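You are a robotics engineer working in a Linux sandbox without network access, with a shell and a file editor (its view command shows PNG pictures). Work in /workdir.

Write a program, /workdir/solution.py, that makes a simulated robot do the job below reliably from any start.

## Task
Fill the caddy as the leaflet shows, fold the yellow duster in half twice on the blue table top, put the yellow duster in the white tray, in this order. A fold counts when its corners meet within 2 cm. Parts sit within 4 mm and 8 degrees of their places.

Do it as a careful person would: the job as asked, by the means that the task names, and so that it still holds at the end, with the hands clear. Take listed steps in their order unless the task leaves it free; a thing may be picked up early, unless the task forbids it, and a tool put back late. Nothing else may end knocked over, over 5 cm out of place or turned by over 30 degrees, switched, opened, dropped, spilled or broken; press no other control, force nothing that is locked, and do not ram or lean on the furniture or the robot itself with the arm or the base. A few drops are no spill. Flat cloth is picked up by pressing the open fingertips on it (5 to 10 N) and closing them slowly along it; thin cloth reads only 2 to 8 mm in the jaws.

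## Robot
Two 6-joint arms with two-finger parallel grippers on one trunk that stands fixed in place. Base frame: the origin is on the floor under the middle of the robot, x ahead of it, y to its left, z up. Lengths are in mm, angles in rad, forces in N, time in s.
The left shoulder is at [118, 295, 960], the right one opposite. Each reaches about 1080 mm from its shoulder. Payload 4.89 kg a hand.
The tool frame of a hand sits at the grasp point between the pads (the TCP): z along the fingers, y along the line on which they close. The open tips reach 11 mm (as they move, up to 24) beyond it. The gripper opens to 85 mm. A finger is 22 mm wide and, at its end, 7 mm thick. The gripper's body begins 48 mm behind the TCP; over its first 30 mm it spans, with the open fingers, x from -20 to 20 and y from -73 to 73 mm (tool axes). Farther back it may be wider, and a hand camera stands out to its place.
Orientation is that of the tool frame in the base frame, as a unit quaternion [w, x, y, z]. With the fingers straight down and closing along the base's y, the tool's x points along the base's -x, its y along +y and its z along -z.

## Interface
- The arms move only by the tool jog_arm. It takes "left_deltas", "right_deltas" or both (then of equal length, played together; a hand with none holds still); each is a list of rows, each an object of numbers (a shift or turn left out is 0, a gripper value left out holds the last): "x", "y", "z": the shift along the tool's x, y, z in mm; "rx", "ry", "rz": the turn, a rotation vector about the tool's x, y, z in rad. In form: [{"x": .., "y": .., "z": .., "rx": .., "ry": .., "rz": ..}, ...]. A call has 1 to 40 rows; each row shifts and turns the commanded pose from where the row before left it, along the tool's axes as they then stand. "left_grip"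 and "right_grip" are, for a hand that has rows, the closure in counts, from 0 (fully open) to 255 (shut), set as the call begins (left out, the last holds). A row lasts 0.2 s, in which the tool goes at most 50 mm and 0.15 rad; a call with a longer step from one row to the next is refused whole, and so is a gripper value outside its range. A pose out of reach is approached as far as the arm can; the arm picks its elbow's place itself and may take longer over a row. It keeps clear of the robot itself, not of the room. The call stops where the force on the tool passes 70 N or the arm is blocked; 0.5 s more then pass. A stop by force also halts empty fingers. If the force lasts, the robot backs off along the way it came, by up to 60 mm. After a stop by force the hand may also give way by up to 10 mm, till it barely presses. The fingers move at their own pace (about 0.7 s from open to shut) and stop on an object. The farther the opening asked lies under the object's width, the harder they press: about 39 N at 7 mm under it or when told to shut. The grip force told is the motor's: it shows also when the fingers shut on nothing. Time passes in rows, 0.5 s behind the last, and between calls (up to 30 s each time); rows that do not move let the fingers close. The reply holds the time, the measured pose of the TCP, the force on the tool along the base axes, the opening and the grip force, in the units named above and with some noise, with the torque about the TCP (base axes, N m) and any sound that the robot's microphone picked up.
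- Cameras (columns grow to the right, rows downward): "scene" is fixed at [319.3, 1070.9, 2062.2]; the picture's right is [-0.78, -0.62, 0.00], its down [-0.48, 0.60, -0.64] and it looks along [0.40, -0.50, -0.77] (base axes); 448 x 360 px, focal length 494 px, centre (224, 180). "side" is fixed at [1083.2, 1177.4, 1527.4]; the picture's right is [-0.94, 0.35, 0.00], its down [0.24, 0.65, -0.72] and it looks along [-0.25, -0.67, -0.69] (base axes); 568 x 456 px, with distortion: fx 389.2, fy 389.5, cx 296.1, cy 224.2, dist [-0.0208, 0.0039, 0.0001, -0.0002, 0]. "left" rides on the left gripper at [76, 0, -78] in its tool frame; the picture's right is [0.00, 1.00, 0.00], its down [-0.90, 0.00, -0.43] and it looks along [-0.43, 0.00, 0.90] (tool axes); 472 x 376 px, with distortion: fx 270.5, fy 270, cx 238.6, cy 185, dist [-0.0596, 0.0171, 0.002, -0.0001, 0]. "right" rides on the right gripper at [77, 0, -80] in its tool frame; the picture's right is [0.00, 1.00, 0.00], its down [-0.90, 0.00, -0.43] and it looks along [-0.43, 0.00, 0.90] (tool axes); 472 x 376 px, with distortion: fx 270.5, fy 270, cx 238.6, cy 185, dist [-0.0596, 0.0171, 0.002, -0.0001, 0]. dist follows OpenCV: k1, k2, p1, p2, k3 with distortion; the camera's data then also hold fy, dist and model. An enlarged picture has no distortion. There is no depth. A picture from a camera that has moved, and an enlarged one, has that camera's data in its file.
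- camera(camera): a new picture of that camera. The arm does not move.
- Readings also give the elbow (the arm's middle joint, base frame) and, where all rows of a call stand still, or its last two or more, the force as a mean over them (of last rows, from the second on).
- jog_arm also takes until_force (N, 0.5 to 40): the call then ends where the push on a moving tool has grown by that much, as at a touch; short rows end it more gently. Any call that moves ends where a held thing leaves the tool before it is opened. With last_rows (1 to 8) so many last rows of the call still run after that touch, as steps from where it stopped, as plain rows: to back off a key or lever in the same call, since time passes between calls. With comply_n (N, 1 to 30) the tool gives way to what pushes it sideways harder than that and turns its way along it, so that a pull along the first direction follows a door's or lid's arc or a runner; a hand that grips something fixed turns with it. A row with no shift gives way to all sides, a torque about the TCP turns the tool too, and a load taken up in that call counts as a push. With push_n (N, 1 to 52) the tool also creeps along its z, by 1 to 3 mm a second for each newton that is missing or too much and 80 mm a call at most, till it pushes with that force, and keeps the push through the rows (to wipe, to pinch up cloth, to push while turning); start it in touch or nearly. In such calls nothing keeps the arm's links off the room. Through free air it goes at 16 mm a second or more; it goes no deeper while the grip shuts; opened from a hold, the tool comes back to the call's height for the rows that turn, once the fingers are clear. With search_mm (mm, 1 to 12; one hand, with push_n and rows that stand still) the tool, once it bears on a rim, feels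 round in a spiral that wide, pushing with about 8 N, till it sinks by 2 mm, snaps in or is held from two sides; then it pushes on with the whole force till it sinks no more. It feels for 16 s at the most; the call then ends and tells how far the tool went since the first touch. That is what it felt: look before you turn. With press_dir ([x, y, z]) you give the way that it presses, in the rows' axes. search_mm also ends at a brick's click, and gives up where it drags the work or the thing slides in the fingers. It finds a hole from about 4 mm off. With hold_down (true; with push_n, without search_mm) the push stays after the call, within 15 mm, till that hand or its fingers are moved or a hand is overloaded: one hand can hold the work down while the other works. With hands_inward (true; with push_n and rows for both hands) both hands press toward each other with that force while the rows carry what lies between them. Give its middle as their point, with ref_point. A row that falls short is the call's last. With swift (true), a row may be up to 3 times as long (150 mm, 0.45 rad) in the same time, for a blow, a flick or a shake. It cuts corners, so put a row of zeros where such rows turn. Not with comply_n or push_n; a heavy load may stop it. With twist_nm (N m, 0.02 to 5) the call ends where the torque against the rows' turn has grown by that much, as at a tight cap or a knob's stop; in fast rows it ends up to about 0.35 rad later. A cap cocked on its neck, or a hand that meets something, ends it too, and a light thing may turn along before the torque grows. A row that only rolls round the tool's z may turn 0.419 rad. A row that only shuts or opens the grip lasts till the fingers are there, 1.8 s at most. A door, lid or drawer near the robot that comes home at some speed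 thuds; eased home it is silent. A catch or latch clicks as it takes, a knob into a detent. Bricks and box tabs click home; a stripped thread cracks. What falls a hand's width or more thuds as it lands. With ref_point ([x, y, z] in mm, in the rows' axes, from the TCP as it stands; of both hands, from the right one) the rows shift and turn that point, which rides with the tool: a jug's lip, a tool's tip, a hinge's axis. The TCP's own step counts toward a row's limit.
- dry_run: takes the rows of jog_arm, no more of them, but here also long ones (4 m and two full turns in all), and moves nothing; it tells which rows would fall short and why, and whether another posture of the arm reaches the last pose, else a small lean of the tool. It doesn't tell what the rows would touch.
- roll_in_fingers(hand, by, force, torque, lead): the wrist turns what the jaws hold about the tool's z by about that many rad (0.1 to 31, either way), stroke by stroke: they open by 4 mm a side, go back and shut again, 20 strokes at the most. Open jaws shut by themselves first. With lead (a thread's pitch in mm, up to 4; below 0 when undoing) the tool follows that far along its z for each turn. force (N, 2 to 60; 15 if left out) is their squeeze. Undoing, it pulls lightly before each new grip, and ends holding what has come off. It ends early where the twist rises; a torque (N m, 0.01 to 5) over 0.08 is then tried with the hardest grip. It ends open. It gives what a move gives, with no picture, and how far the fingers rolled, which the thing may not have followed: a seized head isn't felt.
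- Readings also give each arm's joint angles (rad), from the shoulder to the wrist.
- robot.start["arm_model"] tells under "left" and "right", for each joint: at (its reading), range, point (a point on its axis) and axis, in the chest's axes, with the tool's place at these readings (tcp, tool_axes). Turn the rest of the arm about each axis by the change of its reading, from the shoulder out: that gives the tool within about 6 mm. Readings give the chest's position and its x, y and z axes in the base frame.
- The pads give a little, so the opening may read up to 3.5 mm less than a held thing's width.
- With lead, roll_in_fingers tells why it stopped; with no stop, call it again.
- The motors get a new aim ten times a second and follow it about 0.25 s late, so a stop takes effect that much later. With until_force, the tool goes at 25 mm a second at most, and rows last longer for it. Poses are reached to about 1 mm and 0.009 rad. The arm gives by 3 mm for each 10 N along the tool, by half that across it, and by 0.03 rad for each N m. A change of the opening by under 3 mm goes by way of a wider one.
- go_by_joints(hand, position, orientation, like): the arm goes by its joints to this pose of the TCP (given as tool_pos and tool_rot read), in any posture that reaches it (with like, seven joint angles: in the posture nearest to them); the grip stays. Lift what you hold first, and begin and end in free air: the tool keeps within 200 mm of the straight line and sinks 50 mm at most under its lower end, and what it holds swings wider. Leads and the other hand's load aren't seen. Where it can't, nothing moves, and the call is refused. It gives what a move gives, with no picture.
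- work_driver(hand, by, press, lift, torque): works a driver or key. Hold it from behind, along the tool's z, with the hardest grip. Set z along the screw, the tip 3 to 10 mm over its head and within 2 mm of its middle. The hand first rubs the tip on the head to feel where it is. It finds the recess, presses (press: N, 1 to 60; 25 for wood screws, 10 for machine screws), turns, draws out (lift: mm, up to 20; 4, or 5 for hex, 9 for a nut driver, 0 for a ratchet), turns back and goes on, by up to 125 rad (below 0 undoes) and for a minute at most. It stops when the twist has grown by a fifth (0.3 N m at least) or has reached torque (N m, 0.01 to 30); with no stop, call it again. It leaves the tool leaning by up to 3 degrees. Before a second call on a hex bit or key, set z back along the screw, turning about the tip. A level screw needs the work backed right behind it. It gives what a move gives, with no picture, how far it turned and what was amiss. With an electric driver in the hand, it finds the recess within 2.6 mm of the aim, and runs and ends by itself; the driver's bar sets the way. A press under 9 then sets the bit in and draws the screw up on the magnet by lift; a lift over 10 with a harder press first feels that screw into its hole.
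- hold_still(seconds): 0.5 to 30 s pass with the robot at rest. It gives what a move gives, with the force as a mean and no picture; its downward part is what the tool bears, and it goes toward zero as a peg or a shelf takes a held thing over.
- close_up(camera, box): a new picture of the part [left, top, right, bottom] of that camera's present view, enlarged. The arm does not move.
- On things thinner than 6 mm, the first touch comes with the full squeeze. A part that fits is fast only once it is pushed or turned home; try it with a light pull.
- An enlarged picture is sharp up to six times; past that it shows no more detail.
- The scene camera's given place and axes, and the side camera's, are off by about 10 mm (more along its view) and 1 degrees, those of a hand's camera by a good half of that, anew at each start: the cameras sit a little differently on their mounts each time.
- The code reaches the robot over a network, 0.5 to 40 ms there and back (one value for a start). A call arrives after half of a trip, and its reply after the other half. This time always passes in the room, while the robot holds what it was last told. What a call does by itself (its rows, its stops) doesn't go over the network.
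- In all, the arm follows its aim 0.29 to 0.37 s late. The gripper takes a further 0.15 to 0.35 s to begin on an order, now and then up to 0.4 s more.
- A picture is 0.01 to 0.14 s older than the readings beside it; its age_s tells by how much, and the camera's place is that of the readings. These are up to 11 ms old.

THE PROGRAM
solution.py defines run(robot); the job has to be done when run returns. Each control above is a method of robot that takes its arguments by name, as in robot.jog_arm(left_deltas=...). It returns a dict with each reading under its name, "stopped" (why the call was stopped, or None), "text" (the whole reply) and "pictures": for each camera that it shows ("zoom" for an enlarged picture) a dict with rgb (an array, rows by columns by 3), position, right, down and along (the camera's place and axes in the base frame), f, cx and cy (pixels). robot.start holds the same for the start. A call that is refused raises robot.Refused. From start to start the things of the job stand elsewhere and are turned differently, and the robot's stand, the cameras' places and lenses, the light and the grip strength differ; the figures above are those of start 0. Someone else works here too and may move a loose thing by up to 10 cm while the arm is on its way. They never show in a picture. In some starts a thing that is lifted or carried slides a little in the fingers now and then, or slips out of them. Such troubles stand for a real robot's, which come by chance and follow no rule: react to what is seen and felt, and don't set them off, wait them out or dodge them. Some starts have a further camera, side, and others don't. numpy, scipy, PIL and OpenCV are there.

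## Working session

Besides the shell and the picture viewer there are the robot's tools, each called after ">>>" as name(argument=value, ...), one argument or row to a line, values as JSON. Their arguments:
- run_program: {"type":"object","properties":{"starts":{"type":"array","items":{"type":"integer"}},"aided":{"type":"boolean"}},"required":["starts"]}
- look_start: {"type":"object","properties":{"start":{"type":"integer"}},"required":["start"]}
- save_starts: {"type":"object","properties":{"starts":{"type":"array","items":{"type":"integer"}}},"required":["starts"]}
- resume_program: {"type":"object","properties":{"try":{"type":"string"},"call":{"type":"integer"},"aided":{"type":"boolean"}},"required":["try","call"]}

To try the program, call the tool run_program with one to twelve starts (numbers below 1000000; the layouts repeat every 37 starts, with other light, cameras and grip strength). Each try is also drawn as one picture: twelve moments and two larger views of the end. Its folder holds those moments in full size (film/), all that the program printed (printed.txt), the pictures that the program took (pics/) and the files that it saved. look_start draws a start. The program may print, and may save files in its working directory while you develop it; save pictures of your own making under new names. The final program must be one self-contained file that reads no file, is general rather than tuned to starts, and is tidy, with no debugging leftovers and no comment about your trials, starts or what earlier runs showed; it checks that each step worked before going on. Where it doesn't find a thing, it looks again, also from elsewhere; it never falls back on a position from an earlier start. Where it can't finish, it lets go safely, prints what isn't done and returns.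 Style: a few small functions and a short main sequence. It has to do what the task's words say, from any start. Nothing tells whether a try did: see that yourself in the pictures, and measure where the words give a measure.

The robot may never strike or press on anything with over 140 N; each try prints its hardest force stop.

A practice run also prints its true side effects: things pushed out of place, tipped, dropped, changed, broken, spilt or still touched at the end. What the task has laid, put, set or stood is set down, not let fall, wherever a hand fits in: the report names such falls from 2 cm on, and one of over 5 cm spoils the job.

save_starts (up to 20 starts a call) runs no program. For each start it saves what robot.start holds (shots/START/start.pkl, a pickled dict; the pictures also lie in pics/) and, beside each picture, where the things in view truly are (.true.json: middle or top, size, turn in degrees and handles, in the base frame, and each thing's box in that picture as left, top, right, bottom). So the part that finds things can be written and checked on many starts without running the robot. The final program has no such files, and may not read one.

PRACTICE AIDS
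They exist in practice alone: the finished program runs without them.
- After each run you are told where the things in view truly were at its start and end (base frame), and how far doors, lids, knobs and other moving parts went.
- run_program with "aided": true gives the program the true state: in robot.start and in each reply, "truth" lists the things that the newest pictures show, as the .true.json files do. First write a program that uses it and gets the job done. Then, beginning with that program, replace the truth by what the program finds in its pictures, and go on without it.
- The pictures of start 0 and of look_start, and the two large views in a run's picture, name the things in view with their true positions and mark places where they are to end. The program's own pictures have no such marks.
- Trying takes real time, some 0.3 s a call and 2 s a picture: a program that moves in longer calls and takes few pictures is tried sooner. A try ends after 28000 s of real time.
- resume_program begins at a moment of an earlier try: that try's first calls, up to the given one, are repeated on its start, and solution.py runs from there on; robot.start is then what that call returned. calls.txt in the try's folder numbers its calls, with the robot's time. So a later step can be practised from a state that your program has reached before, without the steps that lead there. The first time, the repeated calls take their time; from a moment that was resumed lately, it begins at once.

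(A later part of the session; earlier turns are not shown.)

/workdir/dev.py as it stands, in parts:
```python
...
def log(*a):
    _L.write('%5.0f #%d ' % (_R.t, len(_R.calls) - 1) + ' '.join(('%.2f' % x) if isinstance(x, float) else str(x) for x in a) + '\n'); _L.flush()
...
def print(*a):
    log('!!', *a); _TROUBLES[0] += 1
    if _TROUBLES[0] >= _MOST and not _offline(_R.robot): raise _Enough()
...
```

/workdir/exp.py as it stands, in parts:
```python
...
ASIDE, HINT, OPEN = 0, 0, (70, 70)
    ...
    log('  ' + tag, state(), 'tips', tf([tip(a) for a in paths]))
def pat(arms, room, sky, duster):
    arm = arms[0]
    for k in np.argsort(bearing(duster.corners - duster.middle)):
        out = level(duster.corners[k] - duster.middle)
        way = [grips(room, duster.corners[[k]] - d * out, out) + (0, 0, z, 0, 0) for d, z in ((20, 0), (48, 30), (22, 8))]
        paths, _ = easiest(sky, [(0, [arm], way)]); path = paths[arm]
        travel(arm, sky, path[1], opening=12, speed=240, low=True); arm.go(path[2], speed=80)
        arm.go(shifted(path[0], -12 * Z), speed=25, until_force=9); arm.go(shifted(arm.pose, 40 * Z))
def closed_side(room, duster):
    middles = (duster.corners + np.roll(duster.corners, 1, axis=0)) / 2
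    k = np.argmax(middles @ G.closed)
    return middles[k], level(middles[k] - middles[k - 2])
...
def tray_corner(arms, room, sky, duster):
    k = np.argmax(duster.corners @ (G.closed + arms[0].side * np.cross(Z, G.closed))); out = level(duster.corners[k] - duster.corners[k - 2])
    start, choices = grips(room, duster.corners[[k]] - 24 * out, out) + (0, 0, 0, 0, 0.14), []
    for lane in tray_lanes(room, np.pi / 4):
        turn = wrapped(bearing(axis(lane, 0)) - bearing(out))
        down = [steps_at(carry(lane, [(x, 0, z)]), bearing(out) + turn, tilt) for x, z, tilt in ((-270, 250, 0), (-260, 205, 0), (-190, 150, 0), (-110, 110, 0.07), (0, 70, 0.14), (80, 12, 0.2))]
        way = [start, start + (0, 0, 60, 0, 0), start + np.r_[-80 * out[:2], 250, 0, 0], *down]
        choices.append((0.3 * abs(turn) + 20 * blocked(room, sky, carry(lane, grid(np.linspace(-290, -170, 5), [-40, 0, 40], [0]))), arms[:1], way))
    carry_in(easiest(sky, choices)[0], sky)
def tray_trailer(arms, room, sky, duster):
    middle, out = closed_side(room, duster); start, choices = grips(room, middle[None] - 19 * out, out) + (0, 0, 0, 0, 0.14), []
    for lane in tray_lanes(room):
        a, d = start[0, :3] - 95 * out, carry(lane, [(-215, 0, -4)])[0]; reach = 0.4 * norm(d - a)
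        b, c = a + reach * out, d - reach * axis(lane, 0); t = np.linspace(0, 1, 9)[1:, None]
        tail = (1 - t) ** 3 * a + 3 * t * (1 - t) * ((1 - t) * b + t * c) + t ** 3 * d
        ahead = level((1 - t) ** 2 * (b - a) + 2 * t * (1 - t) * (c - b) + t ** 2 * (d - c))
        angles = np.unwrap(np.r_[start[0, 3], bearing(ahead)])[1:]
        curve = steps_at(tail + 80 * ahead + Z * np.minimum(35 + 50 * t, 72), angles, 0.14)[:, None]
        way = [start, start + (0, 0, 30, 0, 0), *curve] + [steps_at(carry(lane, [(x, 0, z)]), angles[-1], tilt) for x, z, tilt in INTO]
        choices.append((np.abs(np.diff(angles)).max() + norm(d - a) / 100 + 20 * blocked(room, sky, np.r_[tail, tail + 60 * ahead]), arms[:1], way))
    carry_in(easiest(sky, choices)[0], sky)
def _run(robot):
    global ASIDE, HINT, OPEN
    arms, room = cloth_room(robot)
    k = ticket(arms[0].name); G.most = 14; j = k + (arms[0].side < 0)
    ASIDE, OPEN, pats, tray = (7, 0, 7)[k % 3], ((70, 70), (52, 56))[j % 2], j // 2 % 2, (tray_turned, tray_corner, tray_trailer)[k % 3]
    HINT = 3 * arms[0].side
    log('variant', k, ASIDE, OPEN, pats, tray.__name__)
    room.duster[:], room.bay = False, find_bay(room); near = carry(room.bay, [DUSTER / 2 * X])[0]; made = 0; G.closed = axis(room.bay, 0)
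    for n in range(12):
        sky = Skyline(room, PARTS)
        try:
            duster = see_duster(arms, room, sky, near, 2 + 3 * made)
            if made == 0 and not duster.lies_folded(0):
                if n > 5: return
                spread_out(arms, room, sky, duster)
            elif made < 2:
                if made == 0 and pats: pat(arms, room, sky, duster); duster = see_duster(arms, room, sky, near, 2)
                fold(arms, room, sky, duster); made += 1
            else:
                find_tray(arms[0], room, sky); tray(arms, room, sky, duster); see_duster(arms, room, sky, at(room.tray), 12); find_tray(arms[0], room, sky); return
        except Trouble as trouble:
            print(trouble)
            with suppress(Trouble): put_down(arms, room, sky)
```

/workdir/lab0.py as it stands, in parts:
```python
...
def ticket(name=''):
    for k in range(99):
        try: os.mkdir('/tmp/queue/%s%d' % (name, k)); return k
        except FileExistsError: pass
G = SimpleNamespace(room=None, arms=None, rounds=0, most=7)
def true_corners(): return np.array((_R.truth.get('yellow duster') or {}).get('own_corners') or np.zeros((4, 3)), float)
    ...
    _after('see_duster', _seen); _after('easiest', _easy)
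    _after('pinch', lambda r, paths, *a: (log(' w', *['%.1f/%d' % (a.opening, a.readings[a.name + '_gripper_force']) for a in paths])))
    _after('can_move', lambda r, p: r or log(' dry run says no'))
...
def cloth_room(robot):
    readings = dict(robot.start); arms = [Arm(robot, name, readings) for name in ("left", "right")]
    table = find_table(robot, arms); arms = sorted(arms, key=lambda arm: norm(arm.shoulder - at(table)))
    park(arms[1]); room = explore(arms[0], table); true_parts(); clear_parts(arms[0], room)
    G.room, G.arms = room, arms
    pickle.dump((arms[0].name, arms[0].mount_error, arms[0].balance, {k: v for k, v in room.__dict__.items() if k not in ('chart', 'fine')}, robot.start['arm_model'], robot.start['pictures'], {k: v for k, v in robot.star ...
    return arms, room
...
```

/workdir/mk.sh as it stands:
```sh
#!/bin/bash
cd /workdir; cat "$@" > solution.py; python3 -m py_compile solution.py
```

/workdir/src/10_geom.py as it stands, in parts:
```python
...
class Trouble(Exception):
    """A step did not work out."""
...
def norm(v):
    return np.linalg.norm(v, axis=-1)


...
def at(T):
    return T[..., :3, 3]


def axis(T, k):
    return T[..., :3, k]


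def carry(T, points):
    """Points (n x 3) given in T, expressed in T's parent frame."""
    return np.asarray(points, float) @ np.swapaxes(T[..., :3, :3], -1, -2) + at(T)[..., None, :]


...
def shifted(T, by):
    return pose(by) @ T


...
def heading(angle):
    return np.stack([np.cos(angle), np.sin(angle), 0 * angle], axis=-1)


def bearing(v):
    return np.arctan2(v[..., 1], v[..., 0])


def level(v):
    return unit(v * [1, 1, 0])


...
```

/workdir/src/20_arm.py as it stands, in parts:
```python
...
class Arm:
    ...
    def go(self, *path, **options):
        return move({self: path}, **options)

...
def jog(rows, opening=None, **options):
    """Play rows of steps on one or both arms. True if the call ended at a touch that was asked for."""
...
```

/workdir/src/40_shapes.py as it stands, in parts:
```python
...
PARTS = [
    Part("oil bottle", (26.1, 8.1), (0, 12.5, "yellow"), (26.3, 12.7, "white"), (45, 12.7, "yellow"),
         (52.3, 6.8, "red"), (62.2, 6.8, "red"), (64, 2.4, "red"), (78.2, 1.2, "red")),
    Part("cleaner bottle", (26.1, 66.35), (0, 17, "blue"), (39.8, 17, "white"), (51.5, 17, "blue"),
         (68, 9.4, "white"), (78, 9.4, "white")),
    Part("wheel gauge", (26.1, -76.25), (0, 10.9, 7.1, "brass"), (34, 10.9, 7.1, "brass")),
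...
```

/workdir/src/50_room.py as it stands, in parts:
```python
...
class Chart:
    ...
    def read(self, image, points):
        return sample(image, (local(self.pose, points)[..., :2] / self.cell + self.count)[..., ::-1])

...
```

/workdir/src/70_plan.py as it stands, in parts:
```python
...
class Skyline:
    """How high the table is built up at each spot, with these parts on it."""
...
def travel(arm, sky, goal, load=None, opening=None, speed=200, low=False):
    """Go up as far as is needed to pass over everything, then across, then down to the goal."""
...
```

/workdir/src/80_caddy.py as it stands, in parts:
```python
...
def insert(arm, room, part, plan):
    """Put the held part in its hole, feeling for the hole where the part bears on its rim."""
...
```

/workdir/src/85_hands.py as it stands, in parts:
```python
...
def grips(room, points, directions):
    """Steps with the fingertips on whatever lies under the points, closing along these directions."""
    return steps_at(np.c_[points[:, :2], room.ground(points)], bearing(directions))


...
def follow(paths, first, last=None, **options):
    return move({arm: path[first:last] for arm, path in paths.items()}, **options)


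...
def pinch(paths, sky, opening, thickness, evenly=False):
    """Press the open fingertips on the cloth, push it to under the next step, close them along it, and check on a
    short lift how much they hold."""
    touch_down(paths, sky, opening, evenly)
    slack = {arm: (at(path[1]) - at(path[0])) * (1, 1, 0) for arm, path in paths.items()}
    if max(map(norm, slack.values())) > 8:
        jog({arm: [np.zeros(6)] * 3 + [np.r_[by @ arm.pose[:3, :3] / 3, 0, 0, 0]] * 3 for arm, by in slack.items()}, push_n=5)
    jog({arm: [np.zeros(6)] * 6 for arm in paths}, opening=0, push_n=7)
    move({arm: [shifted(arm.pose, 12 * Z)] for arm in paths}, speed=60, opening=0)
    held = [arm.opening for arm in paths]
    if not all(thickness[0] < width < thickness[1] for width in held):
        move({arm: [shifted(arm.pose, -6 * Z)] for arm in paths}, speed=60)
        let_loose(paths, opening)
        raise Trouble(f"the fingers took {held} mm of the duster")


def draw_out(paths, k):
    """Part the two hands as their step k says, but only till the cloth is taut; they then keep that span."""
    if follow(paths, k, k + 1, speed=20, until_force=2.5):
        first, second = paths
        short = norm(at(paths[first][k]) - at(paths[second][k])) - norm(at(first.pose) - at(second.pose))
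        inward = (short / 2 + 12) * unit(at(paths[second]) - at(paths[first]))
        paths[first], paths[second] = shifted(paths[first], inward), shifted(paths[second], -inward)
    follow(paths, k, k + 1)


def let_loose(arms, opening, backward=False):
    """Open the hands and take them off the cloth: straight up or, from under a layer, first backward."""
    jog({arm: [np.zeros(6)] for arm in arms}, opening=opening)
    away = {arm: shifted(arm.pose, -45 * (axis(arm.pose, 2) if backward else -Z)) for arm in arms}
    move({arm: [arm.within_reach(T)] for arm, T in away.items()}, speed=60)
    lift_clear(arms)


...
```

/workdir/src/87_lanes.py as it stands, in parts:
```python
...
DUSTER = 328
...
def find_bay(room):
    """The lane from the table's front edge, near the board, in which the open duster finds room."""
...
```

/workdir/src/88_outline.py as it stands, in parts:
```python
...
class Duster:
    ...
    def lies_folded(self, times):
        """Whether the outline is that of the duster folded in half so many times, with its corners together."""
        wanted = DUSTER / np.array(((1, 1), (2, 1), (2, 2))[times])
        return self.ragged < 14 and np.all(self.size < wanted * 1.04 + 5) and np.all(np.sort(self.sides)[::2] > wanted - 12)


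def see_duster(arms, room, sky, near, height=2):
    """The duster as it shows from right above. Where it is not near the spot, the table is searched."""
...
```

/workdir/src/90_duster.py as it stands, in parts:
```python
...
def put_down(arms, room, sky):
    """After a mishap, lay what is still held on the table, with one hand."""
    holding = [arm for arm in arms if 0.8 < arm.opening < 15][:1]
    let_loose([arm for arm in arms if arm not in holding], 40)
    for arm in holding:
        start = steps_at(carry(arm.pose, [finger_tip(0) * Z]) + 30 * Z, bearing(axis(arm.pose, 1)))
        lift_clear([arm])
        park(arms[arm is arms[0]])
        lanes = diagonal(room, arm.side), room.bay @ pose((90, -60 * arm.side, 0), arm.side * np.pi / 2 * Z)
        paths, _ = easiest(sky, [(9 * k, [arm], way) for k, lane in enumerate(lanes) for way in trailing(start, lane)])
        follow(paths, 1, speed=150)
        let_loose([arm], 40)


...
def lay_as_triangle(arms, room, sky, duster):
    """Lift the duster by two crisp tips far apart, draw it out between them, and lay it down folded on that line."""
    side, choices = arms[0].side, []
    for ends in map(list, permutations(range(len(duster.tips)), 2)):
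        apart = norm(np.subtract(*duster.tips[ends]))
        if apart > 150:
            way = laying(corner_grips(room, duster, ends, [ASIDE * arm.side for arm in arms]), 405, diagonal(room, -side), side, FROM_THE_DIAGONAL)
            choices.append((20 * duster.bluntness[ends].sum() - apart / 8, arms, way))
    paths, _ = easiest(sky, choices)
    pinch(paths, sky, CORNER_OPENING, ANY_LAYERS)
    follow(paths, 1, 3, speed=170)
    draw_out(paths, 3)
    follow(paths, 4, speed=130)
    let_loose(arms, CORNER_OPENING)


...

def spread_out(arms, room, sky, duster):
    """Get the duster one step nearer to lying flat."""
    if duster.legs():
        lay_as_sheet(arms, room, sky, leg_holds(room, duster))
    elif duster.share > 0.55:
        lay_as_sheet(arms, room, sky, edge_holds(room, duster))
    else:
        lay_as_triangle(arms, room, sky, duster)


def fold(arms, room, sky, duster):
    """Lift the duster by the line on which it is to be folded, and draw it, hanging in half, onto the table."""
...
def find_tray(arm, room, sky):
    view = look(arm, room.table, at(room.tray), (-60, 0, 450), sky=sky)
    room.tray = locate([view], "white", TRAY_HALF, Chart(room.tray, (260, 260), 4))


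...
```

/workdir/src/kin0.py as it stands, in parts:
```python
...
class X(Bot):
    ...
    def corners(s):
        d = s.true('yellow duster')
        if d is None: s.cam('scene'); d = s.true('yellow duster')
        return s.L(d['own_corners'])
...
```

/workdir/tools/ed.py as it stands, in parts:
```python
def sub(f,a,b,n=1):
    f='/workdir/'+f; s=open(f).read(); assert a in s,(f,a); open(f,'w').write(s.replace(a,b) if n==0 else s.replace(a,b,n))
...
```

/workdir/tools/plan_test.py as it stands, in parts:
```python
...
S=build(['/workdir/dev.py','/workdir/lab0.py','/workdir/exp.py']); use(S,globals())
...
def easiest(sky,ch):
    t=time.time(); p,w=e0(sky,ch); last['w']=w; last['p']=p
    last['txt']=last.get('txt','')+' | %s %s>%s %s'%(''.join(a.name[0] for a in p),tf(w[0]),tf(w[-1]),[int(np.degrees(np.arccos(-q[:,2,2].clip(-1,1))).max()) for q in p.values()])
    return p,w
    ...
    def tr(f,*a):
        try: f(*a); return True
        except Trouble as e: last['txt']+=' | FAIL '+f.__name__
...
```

```bash
cd /workdir; cat tools/ed.py; python3 - <<'E'
import sys; sys.path.insert(0,'tools')
from ed import *
import re
def rep(f,a,b):
    s=open(f).read(); assert s.count(a)==1,(f,a,s.count(a)); open(f,'w').write(s.replace(a,b))
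rep('lab0.py',"lambda r, paths, *a: (log(' w'","lambda r, paths, *a, **k: (log(' w'")
rep('src/85_hands.py',"""    jog({arm: [np.zeros(6)] * 6 for arm in paths}, opening=0, push_n=7)
""","""    jog({arm: [np.zeros(6)] * 6 for arm in paths}, opening=0, push_n=7)
    weak = [arm for arm in paths if arm.opening > thickness[0] and not arm.holds]
    for again in (7, 0) if weak else ():
        log('  weak', *['%.1f/%d' % (a.opening, a.readings[a.name + '_gripper_force']) for a in weak])
        jog({arm: [np.zeros(6)] for arm in weak}, opening=again)
""")
rep('src/85_hands.py',"""    follow(paths, k, k + 1)


def let_loose""","""    follow(paths, k, k + 1)
    if not all(map(holds_cloth, paths)):
        raise Trouble("the duster slipped out of the fingers")


def holds_cloth(arm):
    return 0.6 < arm.opening < 15 and arm.readings[arm.name + "_gripper_force"] > 2


def let_loose""")
rep('src/90_duster.py',"holding = [arm for arm in arms if 0.8 < arm.opening < 15][:1]","holding = list(filter(holds_cloth, arms))[:1]")
rep('src/90_duster.py',"[ASIDE * arm.side for arm in arms]","[7 * arm.side for arm in arms]")
rep('src/90_duster.py',"def spread_out(",'''def pat_corners(arm, room, sky, duster):
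    """Press down the corners that the fingers have left curled."""
    for corner in duster.corners[np.argsort(bearing(duster.corners - duster.middle))]:
        out = level(corner - duster.middle)
        ways = [[grips(room, (corner - inset * out)[None], heading(bearing(out) + turn)) + (0, 0, z, 0, 0)
                 for inset, z in ((20, 0), (48, 30), (22, 8))] for turn in np.arange(4) * np.pi / 4]
        with suppress(Trouble):
            path = easiest(sky, [(k, [arm], way) for k, way in enumerate(ways)])[0][arm]
            travel(arm, sky, path[1], opening=12, speed=240, low=True)
            arm.go(path[2], speed=80)
            arm.go(shifted(path[0], -12 * Z), speed=25, until_force=9)
            arm.go(shifted(arm.pose, 40 * Z))


def spread_out(''')
s=open('exp.py').read()
a=s.index('def pat('); b=s.index('def closed_side'); s=s[:a]+s[b:]
a=s.index('def tray_trailer'); 
s=s.replace("""def tray_trailer(arms, room, sky, duster):
    middle, out""","""def tray_trailer(arms, room, sky, duster):
    f1 = axis(room.bay, 1) * np.sign((duster.middle - true_corners().mean(axis=0)) @ axis(room.bay, 1))
    if f1 @ (at(room.tray) - duster.middle) > 0: G.closed = f1; log('F1 leads')
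    middle, out""")
s=s.replace("k = np.argmax(duster.corners @ (G.closed + arms[0].side * np.cross(Z, G.closed)))","k = np.argmin(norm(duster.corners - true_corners().mean(axis=0)))").replace("duster.corners[[k]] - 24 * out","duster.corners[[k]] - 28 * out")
a=s.index('def _run')
s=s[:a]+'''def _run(robot):
    global HINT, OPEN
    arms, room = cloth_room(robot)
    k = ticket(arms[0].name); G.most = 17; j = k + (arms[0].side < 0)
    OPEN, tray = ((70, 70), (52, 56))[j % 2], (tray_turned, tray_corner, tray_trailer)[k % 3]
    HINT = 3 * arms[0].side
    log('variant', k, OPEN, tray.__name__)
    room.duster[:], room.bay = False, find_bay(room); near = carry(room.bay, [DUSTER / 2 * X])[0]; made = 0; G.closed = axis(room.bay, 0); patted = False
    for n in range(15):
        sky = Skyline(room, PARTS)
        try:
            duster = see_duster(arms, room, sky, near, 2 + 3 * made)
            if made == 0 and not patted and duster.share > 0.97 and duster.ragged < 22:
                pat_corners(arms[0], room, sky, duster); patted = True
            elif made == 0 and not duster.lies_folded(0):
                if n > 7: return
                patted = False; spread_out(arms, room, sky, duster)
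            elif made < 2:
                fold(arms, room, sky, duster); made += 1
            else:
                find_tray(arms[0], room, sky); tray(arms, room, sky, duster); see_duster(arms, room, sky, at(room.tray), 12); find_tray(arms[0], room, sky); return
        except Trouble as trouble:
            print(trouble)
            with suppress(Trouble): put_down(arms, room, sky)
'''
open('exp.py','w').write(s)
E
cat tools/plan_test.py; ./mk.sh src/[0-9]*.py dev.py lab0.py exp.py; rm -rf /tmp/queue; mkdir /tmp/queue
```

```text
def sub(f,a,b,n=1):
    f='/workdir/'+f; s=open(f).read(); assert a in s,(f,a); open(f,'w').write(s.replace(a,b) if n==0 else s.replace(a,b,n))
def between(f,a,b,new):
    f='/workdir/'+f; s=open(f).read(); i=s.index(a); j=s.index(b,i+1) if b else len(s); open(f,'w').write(s[:i]+new+s[j:])
import sys,time; sys.path.insert(0,'/workdir/tools')
from data import *
from truth import truth
S=build(['/workdir/dev.py','/workdir/lab0.py','/workdir/exp.py']); use(S,globals())
import builtins; print=builtins.print
for name in ('pinch','follow','let_loose','draw_out','park','touch_down','jog','move','lift_clear','where'): setattr(S,name,lambda *a,**k:None)
S.Arm.go=lambda *a,**k:None; S.can_move=lambda p:True
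last={}
e0=S.easiest
def easiest(sky,ch):
    t=time.time(); p,w=e0(sky,ch); last['w']=w; last['p']=p
    last['txt']=last.get('txt','')+' | %s %s>%s %s'%(''.join(a.name[0] for a in p),tf(w[0]),tf(w[-1]),[int(np.degrees(np.arccos(-q[:,2,2].clip(-1,1))).max()) for q in p.values()])
    return p,w
S.easiest=easiest
def poly(P):
    P=carry(room.table,np.c_[np.array(P,float)[:,:2],np.full(len(P),2)])
    if cv2.contourArea(np.float32(P[:,:2]),True)<0: P=P[::-1]
    return Duster(ndimage.gaussian_filter1d(np.concatenate([spaced(a,b,1.1) for a,b in zip(P,np.roll(P,-1,0))]),1,axis=0,mode='wrap'))
H=[(-221,31),(-160,26),(-140,10),(-100,20),(-78,22),(-70,10),(-66,-70),(-85,-80),(-62,-100),(-115,-100),(-180,-135),(-200,-133),(-265,-100),(-268,-85),(-260,-65),(-225,-15),(-236,-10)]
for lay in map(int,sys.argv[2:]) if sys.argv[2:] else range(37):
    st=pickle.load(open(f'shots/{lay}/start.pkl','rb')); T=truth(lay)
    if 'white tray inside' not in T: print(lay,'no tray'); continue
    rd=dict(st); arms=[Arm(types.SimpleNamespace(start=st),n,rd) for n in ('left','right')]
    t=T['blue table top']; room=Room(facing_away(pose(t['top'],np.radians(t['yaw']+90)*Z)))
    room.board,room.caddy=room.table@pose((-110,270,9)),room.table@pose((-32,270,31))
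    t=T['white tray inside']; room.tray=pose(np.add(t['top'],18*Z),np.radians(t['yaw'])*Z); own=room.chart.own
    room.clutter=(outside(own-(175,360,0),(95,150))<0)|(norm(own-(175,-30,0))<100)|(own[...,0]>305)
    arms=sorted(arms,key=lambda a:norm(a.shoulder-at(room.table)))
    tf=lambda p:str(local(room.table,np.asarray(p)[...,:3])[...,:2].round().astype(int).tolist()).replace(' ','').replace('],[',' ').replace('[[','').replace(']]','')
    for p in PARTS: p.pose=hole_of(room.caddy,p)
    room.bay=find_bay(room); sky=Skyline(room,PARTS); y=local(room.table,at(room.bay))[1]; t0=time.time(); last['txt']=''
    def tr(f,*a):
        try: f(*a); return True
        except Trouble as e: last['txt']+=' | FAIL '+f.__name__
    s=arms[0].side; inl=lambda L,P:local(room.table,carry(L,np.c_[np.array(P,float),np.zeros(len(P))]))
    sq=poly([(-285,y-164),(43,y-164),(43,y+164),(-285,y+164)]); W=sys.argv[1]
    if 'T' in W: tr(spread_out,arms,room,sky,poly(H))
    if '1' in W:
        tr(spread_out,arms,room,sky,poly(inl(diagonal(room,-s),[(8,-220),(8,205),(-12,222),(-228,6)])))
    if '2' in W:
        tr(lay_as_sheet,arms,room,sky,edge_holds(room,sq))
    if 'F' in W: tr(fold,arms,room,sky,sq); x=local(room.table,last['w'][-1][0,:3])[0]; tr(fold,arms,room,sky,poly([(x+12,y-164),(x+12,y+164),(x-152,y+164),(x-152,y-164)]))
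    st=poly([(-280,y-84),(-112,y-84),(-112,y+84),(-280,y+84)]); S.see_duster=lambda *a:poly(inl(S.G.stand,[(-84,-84),(84,-84),(84,84),(-84,84)]))
    S.G.closed=axis(room.bay,0)
    for c,f in zip('abc',('tray_turned','tray_corner','tray_trailer')):
        S.G.closed=axis(room.bay,0); c in W and tr(getattr(S,f),arms,room,sky,st)
    print(lay,arms[0].name[0],'y%d'%y,'%.0fs'%(time.time()-t0),last['txt'].replace('FAIL lay_as_sheet','-'))
```

```bash
cd /workdir; python3 - <<'E'
import sys; sys.path.insert(0,'tools')
from ed import *
sub('tools/plan_test.py',"'lift_clear','where')","'lift_clear','where','travel','log')")
sub('tools/plan_test.py',"    if 'F' in W:","    if 'P' in W: tr(pat_corners,arms[0],room,sky,sq)\n    S.true_corners=lambda:carry(room.table,[(-280,y-84*s,0)]*4)\n    if 'F' in W:")
E
OFFLINE=1 python3 tools/plan_test.py Pabc 22 12 18 20 | cut -c1-420; ./mk.sh src/[0-9]*.py dev.py lab0.py exp.py
```

```text
22 l y-32 1s  | l -271,-182>-269,-180 [0] | l 29,-182>27,-180 [37] | l 29,118>27,116 [14] | l -271,118>-269,116 [0] | l -196,-32>-85,-157 [7] | l -82,-222>-71,-424 [46] | l -260,-96>-20,-313 [39] | l -131,-32>-71,-424 [46]
12 r y-28 1s  | r 29,-178>27,-176 [7] | r 29,122>27,120 [0] | r -271,122>-269,120 [0] | r -271,-178>-269,-176 [0] | r -196,-28>-87,-117 [0] | r -78,-182>-50,-382 [11] | r -260,36>-121,-282 [11] | r -196,-93>-50,-382 [11]
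18 r y-31 1s  | r 29,-182>27,-180 [0] | r 29,118>27,116 [0] | r -271,118>-269,116 [0] | r -271,-182>-269,-180 [0] | r -196,-32>-152,-227 [0] | r -121,-285>-26,-463 [11] | r -260,32>-127,-394 [11] | r -196,-97>-26,-463 [11]
20 l y-24 1s  | l -271,-174>-269,-172 [0] | l 29,-174>27,-172 [14] | l 29,126>27,124 [0] | l -271,126>-269,124 [0] | l -196,-24>28,-143 [14] | l -3,-200>-101,-376 [10] | l -260,-88>-54,-408 [21] | l -131,-24>-31,-356 [22]
```

>>> run_program(
  starts=[15,7,10,34,20,22,17,6,28,4,18,12],
  aided=true,
)

```text
start 15: the program ran to its end; ended at 290 s after 145 calls; force stops 0; side effects: none; picture: runs/038_start15/film.png
truly, at the start (base frame, mm): cleaner bottle middle [593.0, 442.0, 779.0], turned -50.0 degrees; oil bottle middle [611.0, 381.0, 779.0], turned -110.0 degrees; graphite tube middle [730.0, 525.0, 794.0], turned -90.0 degrees; wheel gauge middle [678.0, 523.0, 766.0], turned 179.0 degrees; grease pot middle [706.0, 424.0, 766.0], turned 86.0 degrees; abrasive block middle [617.0, 504.0, 765.0], turned -155.0 degrees; wheel brush middle [604.0, 748.0, 758.0], turned -70.0 degrees; yellow duster middle [723.0, 195.0, 758.0], its own corners [[765.0, 220.0, 741.0], [810.0, 153.0, 763.0], [641.0, 191.0, 741.0], [654.0, 284.0, 741.0]], 23% lying open; blue table top top [880.0, 250.0, 740.0], turned -90.0 degrees; white tray inside top [815.0, -98.0, 744.0], turned -80.0 degrees; white tray middle [815.0, -98.0, 751.0], turned -80.0 degrees; small parts board middle [765.0, 520.0, 744.0], turned -90.0 degrees
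truly, at the end (base frame, mm): cleaner bottle middle [670.0, 695.0, 779.0], turned -50.0 degrees; oil bottle middle [617.0, 695.0, 779.0], turned -110.0 degrees; graphite tube middle [730.0, 525.0, 794.0], turned -90.0 degrees; wheel gauge middle [678.0, 523.0, 766.0], turned 179.0 degrees; grease pot middle [725.0, 695.0, 757.0], turned 86.0 degrees; abrasive block middle [617.0, 504.0, 765.0], turned -155.0 degrees; wheel brush middle [604.0, 748.0, 758.0], turned -70.0 degrees; yellow duster middle [785.0, 203.0, 743.0], its own corners [[930.0, 343.0, 765.0], [957.0, 106.0, 742.0], [623.0, 122.0, 741.0], [636.0, 357.0, 748.0]], 78% lying open; blue table top top [880.0, 250.0, 740.0], turned -90.0 degrees; white tray inside top [815.0, -98.0, 744.0], turned -80.0 degrees; green t-shirt middle [1049.0, 220.0, 775.0], its own corners (two of the hem, then the upper outer ends) [[968.0, 225.0, 742.0], [1044.0, 243.0, 741.0], [1065.0, 122.0, 741.0], [988.0, 293.0, 743.0]], the middle of its top edge [1141.0, 167.0, 742.0], 18% lying open; track care caddy middle [848.0, 520.0, 760.0], turned -90.0 degrees; small parts board middle [765.0, 520.0, 744.0], turned -90.0 degrees; caddy leaflet middle [1060.0, 624.0, 873.0], turned -89.0 degrees; white tray middle [815.0, -98.0, 751.0], turned -80.0 degrees

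start 7: the program ran to its end; ended at 681 s after 347 calls; force stops 0; side effects: none; picture: runs/038_start7/film.png
truly, at the start (base frame, mm): cleaner bottle middle [730.0, 492.0, 788.0], turned -90.0 degrees; oil bottle middle [720.0, 360.0, 788.0], turned -25.0 degrees; graphite tube middle [730.0, 425.0, 794.0], turned -90.0 degrees; wheel gauge middle [587.0, 400.0, 751.0], turned 139.0 degrees; grease pot middle [815.0, 203.0, 757.0], turned 7.0 degrees; abrasive block middle [730.0, 200.0, 756.0], turned -85.0 degrees; wheel brush middle [661.0, 404.0, 767.0], turned -16.0 degrees; yellow duster middle [723.0, 95.0, 758.0], its own corners [[765.0, 120.0, 741.0], [810.0, 53.0, 763.0], [641.0, 91.0, 741.0], [654.0, 184.0, 741.0]], 23% lying open; blue table top top [880.0, 150.0, 740.0], turned -90.0 degrees; white tray inside top [770.0, -251.0, 744.0], turned -94.0 degrees; small parts board middle [765.0, 420.0, 744.0], turned -90.0 degrees; white tray middle [770.0, -251.0, 751.0], turned -94.0 degrees; track care caddy middle [848.0, 420.0, 760.0], turned -90.0 degrees
truly, at the end (base frame, mm): cleaner bottle middle [730.0, 492.0, 788.0], turned -90.0 degrees; oil bottle middle [720.0, 360.0, 788.0], turned -25.0 degrees; graphite tube middle [730.0, 425.0, 794.0], turned -90.0 degrees; wheel gauge middle [587.0, 400.0, 751.0], turned 139.0 degrees; grease pot middle [588.0, 583.0, 757.0], turned 7.0 degrees; abrasive block middle [641.0, 585.0, 756.0], turned -85.0 degrees; wheel brush middle [661.0, 404.0, 767.0], turned -16.0 degrees; yellow duster middle [777.0, -252.0, 749.0], its own corners [[863.0, -179.0, 745.0], [864.0, -203.0, 754.0], [869.0, -185.0, 750.0], [862.0, -179.0, 754.0]], 26% lying open; blue table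 top top [880.0, 150.0, 740.0], turned -90.0 degrees; white tray inside top [771.0, -253.0, 744.0], turned -94.0 degrees; white tray middle [771.0, -253.0, 751.0], turned -94.0 degrees

start 10: the program ran to its end; ended at 795 s after 373 calls; force stops 0; side effects: none; picture: runs/038_start10/film.png
truly, at the start (base frame, mm): cleaner bottle middle [730.0, 592.0, 788.0], turned -90.0 degrees; oil bottle middle [680.0, 435.0, 788.0], turned -23.0 degrees; graphite tube middle [730.0, 525.0, 794.0], turned -90.0 degrees; wheel gauge middle [650.0, 600.0, 766.0], turned -90.0 degrees; grease pot middle [743.0, 311.0, 757.0], turned -134.0 degrees; abrasive block middle [614.0, 362.0, 756.0], turned 76.0 degrees; wheel brush middle [617.0, 460.0, 767.0], turned 89.0 degrees; yellow duster middle [723.0, 195.0, 758.0], its own corners [[765.0, 220.0, 741.0], [810.0, 153.0, 763.0], [641.0, 191.0, 741.0], [654.0, 284.0, 741.0]], 23% lying open; blue table top top [880.0, 250.0, 740.0], turned -90.0 degrees; white tray inside top [829.0, -156.0, 744.0], turned -83.0 degrees
truly, at the end (base frame, mm): cleaner bottle middle [730.0, 592.0, 788.0], turned -90.0 degrees; oil bottle middle [615.0, 693.0, 779.0], turned -23.0 degrees; graphite tube middle [730.0, 525.0, 794.0], turned -90.0 degrees; wheel gauge middle [650.0, 600.0, 766.0], turned -90.0 degrees; grease pot middle [669.0, 694.0, 757.0], turned -134.0 degrees; abrasive block middle [729.0, 693.0, 756.0], turned 76.0 degrees; wheel brush middle [617.0, 460.0, 767.0], turned 89.0 degrees; yellow duster middle [837.0, -141.0, 748.0], its own corners [[755.0, -66.0, 748.0], [760.0, -81.0, 763.0], [749.0, -67.0, 747.0], [779.0, -59.0, 772.0]], 28% lying open; blue table top top [880.0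, 250.0, 740.0], turned -90.0 degrees; white tray inside top [829.0, -156.0, 744.0], turned -83.0 degrees; white tray middle [829.0, -156.0, 751.0], turned -83.0 degrees

start 34: the program ran to its end; ended at 520 s after 268 calls; force stops 0; side effects: none; picture: runs/038_start34/film.png
truly, at the start (base frame, mm): cleaner bottle middle [730.0, 492.0, 788.0], turned -90.0 degrees; oil bottle middle [802.0, 193.0, 779.0], turned -23.0 degrees; graphite tube middle [730.0, 425.0, 794.0], turned -90.0 degrees; wheel gauge middle [738.0, 249.0, 757.0], turned -38.0 degrees; grease pot middle [746.0, 364.0, 766.0], turned 69.0 degrees; abrasive block middle [645.0, 411.0, 765.0], turned -15.0 degrees; wheel brush middle [676.0, 233.0, 758.0], turned 60.0 degrees; yellow duster middle [723.0, 95.0, 758.0], its own corners [[765.0, 120.0, 741.0], [810.0, 53.0, 763.0], [641.0, 91.0, 741.0], [654.0, 184.0, 741.0]], 23% lying open; blue table top top [880.0, 150.0, 740.0], turned -90.0 degrees; white tray inside top [803.0, -287.0, 744.0], turned -82.0 degrees; small parts board middle [765.0, 420.0, 744.0], turned -90.0 degrees; track care caddy middle [848.0, 420.0, 760.0], turned -90.0 degrees
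truly, at the end (base frame, mm): cleaner bottle middle [730.0, 492.0, 788.0], turned -90.0 degrees; oil bottle middle [614.0, 594.0, 779.0], turned -24.0 degrees; graphite tube middle [730.0, 425.0, 794.0], turned -90.0 degrees; wheel gauge middle [722.0, 593.0, 757.0], turned -38.0 degrees; grease pot middle [746.0, 364.0, 766.0], turned 69.0 degrees; abrasive block middle [645.0, 411.0, 765.0], turned -15.0 degrees; wheel brush middle [670.0, 592.0, 758.0], turned 60.0 degrees; yellow duster middle [801.0, -304.0, 750.0], its own corners [[717.0, -381.0, 751.0], [722.0, -378.0, 745.0], [722.0, -373.0, 745.0], [735.0, -381.0, 746.0]], 26% lying open; blue table top top [880.0, 150.0, 740.0], turned -90.0 degrees; white tray inside top [803.0, -287.0, 744.0], turned -82.0 degrees; white tray middle [803.0, -287.0, 751.0], turned -82.0 degrees

start 20: the program ran to its end; ended at 834 s after 425 calls; force stops 0; side effects: none; picture: runs/038_start20/film.png
truly, at the start (base frame, mm): cleaner bottle middle [780.0, 592.0, 788.0], turned -90.0 degrees; oil bottle middle [666.0, 479.0, 788.0], turned 108.0 degrees; graphite tube middle [780.0, 525.0, 794.0], turned -90.0 degrees; wheel gauge middle [772.0, 483.0, 766.0], turned -57.0 degrees; grease pot middle [669.0, 350.0, 757.0], turned 162.0 degrees; abrasive block middle [748.0, 412.0, 765.0], turned -179.0 degrees; wheel brush middle [815.0, 450.0, 767.0], turned 92.0 degrees; yellow duster middle [773.0, 195.0, 758.0], its own corners [[815.0, 220.0, 741.0], [860.0, 153.0, 763.0], [691.0, 191.0, 741.0], [704.0, 284.0, 741.0]], 23% lying open; blue table top top [930.0, 250.0, 740.0], turned -90.0 degrees; white tray inside top [854.0, -81.0, 744.0], turned -119.0 degrees; white tray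 middle [854.0, -81.0, 751.0], turned -119.0 degrees; track rubber middle [390.0, 870.0, 760.0], turned 15.0 degrees; small parts board middle [815.0, 520.0, 744.0], turned -90.0 degrees
truly, at the end (base frame, mm): cleaner bottle middle [780.0, 592.0, 788.0], turned -90.0 degrees; oil bottle middle [666.0, 479.0, 788.0], turned 108.0 degrees; graphite tube middle [780.0, 525.0, 794.0], turned -90.0 degrees; wheel gauge middle [772.0, 483.0, 766.0], turned -58.0 degrees; grease pot middle [717.0, 691.0, 757.0], turned 162.0 degrees; abrasive block middle [653.0, 686.0, 756.0], turned -171.0 degrees; wheel brush middle [815.0, 450.0, 767.0], turned 92.0 degrees; yellow duster middle [968.0, 102.0, 745.0], its own corners [[964.0, 219.0, 741.0], [983.0, 212.0, 743.0], [913.0, 201.0, 745.0], [892.0, 182.0, 752.0]], 30% lying open; blue table top top [930.0, 250.0, 740.0], turned -90.0 degrees; white tray inside top [859.0, -84.0, 744.0], turned -120.0 degrees; white tray middle [859.0, -84.0, 751.0], turned -120.0 degrees

start 22: the program ran to its end; ended at 498 s after 267 calls; force stops 0; side effects: none; picture: runs/038_start22/film.png
truly, at the start (base frame, mm): cleaner bottle middle [830.0, 542.0, 788.0], turned -90.0 degrees; oil bottle middle [724.0, 366.0, 788.0], turned -9.0 degrees; graphite tube middle [830.0, 475.0, 794.0], turned -90.0 degrees; wheel gauge middle [871.0, 392.0, 766.0], turned -2.0 degrees; grease pot middle [730.0, 429.0, 766.0], turned -8.0 degrees; abrasive block middle [959.0, 297.0, 756.0], turned -47.0 degrees; wheel brush middle [787.0, 475.0, 767.0], turned -90.0 degrees; yellow duster middle [823.0, 145.0, 758.0], its own corners [[865.0, 170.0, 741.0], [910.0, 103.0, 763.0], [741.0, 141.0, 741.0],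 [754.0, 234.0, 741.0]], 23% lying open; blue table top top [980.0, 200.0, 740.0], turned -90.0 degrees; white tray inside top [906.0, -172.0, 744.0], turned -87.0 degrees; small parts board middle [865.0, 470.0, 744.0], turned -90.0 degrees
truly, at the end (base frame, mm): cleaner bottle middle [830.0, 542.0, 788.0], turned -90.0 degrees; oil bottle middle [717.0, 636.0, 779.0], turned -9.0 degrees; graphite tube middle [830.0, 475.0, 794.0], turned -90.0 degrees; wheel gauge middle [769.0, 635.0, 757.0], turned -2.0 degrees; grease pot middle [730.0, 429.0, 766.0], turned -8.0 degrees; abrasive block middle [826.0, 636.0, 756.0], turned -47.0 degrees; wheel brush middle [787.0, 475.0, 767.0], turned -90.0 degrees; yellow duster middle [903.0, -188.0, 755.0], its own corners [[981.0, -83.0, 767.0], [721.0, -228.0, 747.0], [996.0, -93.0, 747.0], [975.0, -95.0, 748.0]], 30% lying open; blue table top top [980.0, 200.0, 740.0], turned -90.0 degrees; white tray inside top [906.0, -172.0, 744.0], turned -87.0 degrees; white tray middle [906.0, -172.0, 751.0], turned -87.0 degrees

start 17: the program ran to its end; ended at 547 s after 291 calls; force stops 0; side effects: none; picture: runs/038_start17/film.png
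truly, at the start (base frame, mm): cleaner bottle middle [726.0, -237.0, 788.0], turned -160.0 degrees; oil bottle middle [655.0, -151.0, 752.0], turned 45.0 degrees; graphite tube middle [817.0, -215.0, 794.0], turned -135.0 degrees; wheel gauge middle [822.0, -261.0, 766.0], turned 83.0 degrees; grease pot middle [761.0, -304.0, 766.0], turned 12.0 degrees; abrasive block middle [614.0, -270.0, 756.0], turned 98.0 degrees; wheel brush middle [725.0, -129.0, 764.0], turned 136.0 degrees; yellow duster middle [579.0, -444.0, 758.0], its own corners [[626.0, -456.0, 741.0], [610.0, -535.0, 763.0], [518.0, -388.0, 741.0], [592.0, -332.0, 741.0]], 23% lying open; blue table top top [729.0, -516.0, 740.0], turned -135.0 degrees; white tray inside top [361.0, -677.0, 744.0], turned -129.0 degrees; white tray middle [361.0, -677.0, 751.0], turned -129.0 degrees
truly, at the end (base frame, mm): cleaner bottle middle [669.0, -806.0, 779.0], turned -160.0 degrees; oil bottle middle [655.0, -152.0, 752.0], turned 45.0 degrees; graphite tube middle [817.0, -215.0, 794.0], turned -135.0 degrees; wheel gauge middle [822.0, -261.0, 766.0], turned 83.0 degrees; grease pot middle [630.0, -850.0, 757.0], turned 12.0 degrees; abrasive block middle [585.0, -892.0, 756.0], turned 98.0 degrees; wheel brush middle [725.0, -129.0, 764.0], turned 136.0 degrees; yellow duster middle [361.0, -678.0, 750.0], its own corners [[380.0, -559.0, 745.0], [346.0, -576.0, 762.0], [348.0, -571.0, 747.0], [340.0, -570.0, 747.0]], 27% lying open; blue table top top [729.0, -516.0, 740.0], turned -135.0 degrees; white tray inside top [361.0, -677.0, 744.0], turned -129.0 degrees; white tray middle [361.0, -677.0, 751.0], turned -129.0 degrees

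start 6: the program ran to its end; ended at 462 s after 246 calls; force stops 0; side effects: none; picture: runs/038_start6/film.png
truly, at the start (base frame, mm): cleaner bottle middle [900.0, -203.0, 788.0], turned -135.0 degrees; oil bottle middle [791.0, -444.0, 779.0], turned 134.0 degrees; graphite tube middle [852.0, -251.0, 794.0], turned -135.0 degrees; wheel gauge middle [679.0, -229.0, 751.0], turned -119.0 degrees; grease pot middle [821.0, -313.0, 766.0], turned 53.0 degrees; abrasive block middle [791.0, -185.0, 765.0], turned -135.0 degrees; wheel brush middle [755.0, -232.0, 767.0], turned 135.0 degrees; yellow duster middle [614.0, -480.0, 758.0], its own corners [[661.0, -491.0, 741.0], [646.0, -570.0, 763.0], [553.0, -424.0, 741.0], [628.0, -368.0, 741.0]], 23% lying open; blue table top top [764.0, -551.0, 740.0], turned -135.0 degrees; white tray inside top [416.0, -746.0, 744.0], turned -168.0 degrees; white tray middle [416.0, -746.0, 751.0], turned -168.0 degrees; model shunter middle [633.0, 654.0, 794.0], turned -45.0 degrees; open wagon middle [763.0, 524.0, 785.0], turned -45.0 degrees
truly, at the end (base frame, mm): cleaner bottle middle [900.0, -203.0, 788.0], turned -135.0 degrees; oil bottle middle [709.0, -840.0, 779.0], turned 134.0 degrees; graphite tube middle [852.0, -251.0, 794.0], turned -135.0 degrees; wheel gauge middle [616.0, -926.0, 751.0], turned -119.0 degrees; grease pot middle [666.0, -884.0, 757.0], turned 53.0 degrees; abrasive block middle [791.0, -185.0, 765.0], turned -135.0 degrees; wheel brush middle [755.0, -232.0, 767.0], turned 135.0 degrees; yellow duster middle [430.0, -747.0, 748.0], its own corners [[531.0, -805.0, 746.0], [519.0, -813.0, 745.0], [512.0, -817.0, 759.0], [530.0, -799.0, 747.0]],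 27% lying open; blue table top top [764.0, -551.0, 740.0], turned -135.0 degrees; white tray inside top [416.0, -746.0, 744.0], turned -168.0 degrees; white tray middle [416.0, -746.0, 751.0], turned -168.0 degrees; model shunter middle [633.0, 654.0, 794.0], turned -45.0 degrees

start 28: the program ran to its end; ended at 537 s after 254 calls; force stops 0; side effects: none; picture: runs/038_start28/film.png
truly, at the start (base frame, mm): cleaner bottle middle [899.0, -133.0, 788.0], turned -135.0 degrees; oil bottle middle [721.0, -155.0, 788.0], turned -78.0 degrees; graphite tube middle [852.0, -180.0, 794.0], turned -135.0 degrees; wheel gauge middle [659.0, -189.0, 757.0], turned 5.0 degrees; grease pot middle [822.0, -239.0, 766.0], turned 89.0 degrees; abrasive block middle [791.0, -114.0, 765.0], turned -135.0 degrees; wheel brush middle [763.0, -298.0, 748.0], turned 154.0 degrees; yellow duster middle [614.0, -409.0, 758.0], its own corners [[661.0, -421.0, 741.0], [646.0, -499.0, 763.0], [553.0, -353.0, 741.0], [628.0, -297.0, 741.0]], 23% lying open; blue table top top [764.0, -481.0, 740.0], turned -135.0 degrees; white tray inside top [435.0, -663.0, 744.0], turned -148.0 degrees; white tray middle [435.0, -663.0, 751.0], turned -148.0 degrees
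truly, at the end (base frame, mm): cleaner bottle middle [899.0, -133.0, 788.0], turned -135.0 degrees; oil bottle middle [707.0, -771.0, 779.0], turned -78.0 degrees; graphite tube middle [852.0, -180.0, 794.0], turned -135.0 degrees; wheel gauge middle [665.0, -813.0, 757.0], turned 5.0 degrees; grease pot middle [822.0, -239.0, 766.0], turned 89.0 degrees; abrasive block middle [791.0, -114.0, 765.0], turned -135.0 degrees; wheel brush middle [620.0, -857.0, 748.0], turned 154.0 degrees; yellow duster middle [630.0, -411.0, 747.0], its own corners [[501.0, -438.0, 741.0], [630.0, -614.0, 741.0], [476.0, -397.0, 741.0], [704.0, -237.0, 748.0]], 44% lying open; blue table top top [764.0, -481.0, 740.0], turned -135.0 degrees; white tray inside top [435.0, -663.0, 744.0], turned -148.0 degrees

start 4: the program ran to its end; ended at 346 s after 174 calls; force stops 0; side effects: none; picture: runs/038_start4/film.png
truly, at the start (base frame, mm): cleaner bottle middle [829.0, -203.0, 788.0], turned -135.0 degrees; oil bottle middle [666.0, -340.0, 779.0], turned -28.0 degrees; graphite tube middle [781.0, -251.0, 794.0], turned -135.0 degrees; wheel gauge middle [689.0, -267.0, 766.0], turned 101.0 degrees; grease pot middle [731.0, -324.0, 766.0], turned 30.0 degrees; abrasive block middle [690.0, -208.0, 765.0], turned -123.0 degrees; wheel brush middle [586.0, -367.0, 758.0], turned 179.0 degrees; yellow duster middle [544.0, -480.0, 758.0], its own corners [[591.0, -491.0, 741.0], [575.0, -570.0, 763.0], [487.0, -424.0, 741.0], [556.0, -366.0, 741.0]], 23% lying open; blue table top top [693.0, -551.0, 740.0], turned -135.0 degrees; white tray inside top [307.0, -776.0, 744.0], turned -153.0 degrees; white tray middle [307.0, -776.0, 751.0], turned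 -153.0 degrees; green t-shirt middle [791.0, -692.0, 775.0], its own corners (two of the hem, then the upper outer ends) [[738.0, -632.0, 742.0], [804.0, -672.0, 741.0], [734.0, -773.0, 741.0], [800.0, -597.0, 743.0]], the middle of its top edge [820.0, -794.0, 742.0], 18% lying open; track rubber middle [749.0, 269.0, 760.0], turned -30.0 degrees
truly, at the end (base frame, mm): cleaner bottle middle [829.0, -203.0, 788.0], turned -135.0 degrees; oil bottle middle [637.0, -843.0, 779.0], turned -28.0 degrees; graphite tube middle [782.0, -251.0, 794.0], turned -135.0 degrees; wheel gauge middle [689.0, -267.0, 766.0], turned 101.0 degrees; grease pot middle [553.0, -929.0, 757.0], turned 30.0 degrees; abrasive block middle [714.0, -228.0, 759.0], turned -138.0 degrees; wheel brush middle [510.0, -971.0, 758.0], turned 179.0 degrees; yellow duster middle [584.0, -673.0, 758.0], its own corners [[594.0, -701.0, 792.0], [594.0, -514.0, 763.0], [610.0, -691.0, 780.0], [636.0, -618.0, 741.0]], 19% lying open; blue table top top [693.0, -551.0, 740.0], turned -135.0 degrees; white tray inside top [307.0, -776.0, 744.0], turned -153.0 degrees; green t-shirt middle [791.0, -692.0, 775.0], its own corners (two of the hem, then the upper outer ends) [[738.0, -632.0, 742.0], [804.0, -672.0, 741.0], [734.0, -773.0, 741.0], [800.0, -597.0, 743.0]], the middle of its top edge [820.0, -794.0, 742.0], 18% lying open

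start 18: the program ran to its end; ended at 478 s after 249 calls; force stops 0; side effects: none; picture: runs/038_start18/film.png
truly, at the start (base frame, mm): cleaner bottle middle [829.0, -203.0, 788.0], turned -135.0 degrees; oil bottle middle [633.0, -399.0, 779.0], turned -160.0 degrees; graphite tube middle [781.0, -251.0, 794.0], turned -135.0 degrees; wheel gauge middle [674.0, -150.0, 757.0], turned -48.0 degrees; grease pot middle [589.0, -281.0, 757.0], turned 141.0 degrees; abrasive block middle [733.0, -302.0, 765.0], turned -92.0 degrees; wheel brush middle [838.0, -21.0, 758.0], turned -156.0 degrees; yellow duster middle [543.0, -480.0, 758.0], its own corners [[591.0, -491.0, 741.0], [575.0, -570.0, 763.0], [483.0, -424.0, 741.0], [557.0, -368.0, 741.0]], 23% lying open; blue table top top [693.0, -551.0, 740.0], turned -135.0 degrees; white tray inside top [362.0, -810.0, 744.0], turned -107.0 degrees; white tray middle [362.0, -810.0, 751.0], turned -107.0 degrees; small parts board middle [803.0, -279.0, 744.0], turned -135.0 degrees
truly, at the end (base frame, mm): cleaner bottle middle [829.0, -203.0, 788.0], turned -135.0 degrees; oil bottle middle [634.0, -842.0, 779.0], turned -160.0 degrees; graphite tube middle [781.0, -251.0, 794.0], turned -135.0 degrees; wheel gauge middle [674.0, -150.0, 757.0], turned -48.0 degrees; grease pot middle [550.0, -927.0, 757.0], turned 141.0 degrees; abrasive block middle [594.0, -884.0, 756.0], turned -92.0 degrees; wheel brush middle [838.0, -21.0, 758.0], turned -156.0 degrees; yellow duster middle [538.0, -446.0, 742.0], its own corners [[365.0, -510.0, 748.0], [358.0, -484.0, 741.0], [621.0, -276.0, 741.0], [607.0, -282.0, 742.0]], 52% lying open; blue table top top [693.0, -551.0, 740.0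], turned -135.0 degrees; white tray inside top [362.0, -810.0, 744.0], turned -107.0 degrees

start 12: the program ran to its end; ended at 624 s after 337 calls; force stops 0; side effects: none; picture: runs/038_start12/film.png
truly, at the start (base frame, mm): cleaner bottle middle [829.0, -203.0, 788.0], turned -135.0 degrees; oil bottle middle [613.0, -336.0, 779.0], turned -123.0 degrees; graphite tube middle [781.0, -251.0, 794.0], turned -135.0 degrees; wheel gauge middle [709.0, -254.0, 766.0], turned 164.0 degrees; grease pot middle [671.0, -184.0, 763.0], turned -140.0 degrees; abrasive block middle [685.0, -370.0, 750.0], turned 168.0 degrees; wheel brush middle [541.0, -330.0, 758.0], turned 31.0 degrees; yellow duster middle [543.0, -480.0, 758.0], its own corners [[591.0, -491.0, 741.0], [575.0, -570.0, 763.0], [483.0, -424.0, 741.0], [557.0, -368.0, 741.0]], 23% lying open; blue table top top [693.0, -551.0, 740.0], turned -135.0 degrees; white tray inside top [419.0, -744.0, 744.0], turned -127.0 degrees; white tray middle [419.0, -744.0, 751.0], turned -127.0 degrees; green t-shirt middle [791.0, -692.0, 775.0], its own corners (two of the hem, then the upper outer ends) [[738.0, -632.0, 742.0], [804.0, -672.0, 741.0], [734.0, -773.0, 741.0], [800.0, -597.0, 743.0]], the middle of its top edge [820.0, -794.0, 742.0], 18% lying open
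truly, at the end (base frame, mm): cleaner bottle middle [829.0, -203.0, 788.0], turned -135.0 degrees; oil bottle middle [638.0, -843.0, 779.0], turned -127.0 degrees; graphite tube middle [781.0, -251.0, 794.0], turned -135.0 degrees; wheel gauge middle [709.0, -254.0, 766.0], turned 164.0 degrees; grease pot middle [671.0, -184.0, 763.0], turned -140.0 degrees; abrasive block middle [552.0, -928.0, 750.0], turned 168.0 degrees; wheel brush middle [593.0, -882.0, 758.0], turned 31.0 degrees; yellow duster middle [542.0, -574.0, 744.0], its own corners [[661.0, -586.0, 746.0], [647.0, -510.0, 741.0], [632.0, -503.0, 741.0], [649.0, -598.0, 741.0]], 30% lying open; blue table top top [693.0, -551.0, 740.0], turned -135.0 degrees; white tray inside top [419.0, -744.0, 744.0], turned -127.0 degrees; green t-shirt middle [791.0, -692.0, 775.0], its own corners (two of the hem, then the upper outer ends) [[738.0, -632.0, 742.0], [804.0, -672.0, 741.0], [734.0, -773.0, 741.0], [800.0, -597.0, 743.0]], the middle of its top edge [819.0, -794.0, 742.0], 17% lying open; white tray middle [419.0, -744.0, 751.0], turned -127.0 degrees
```

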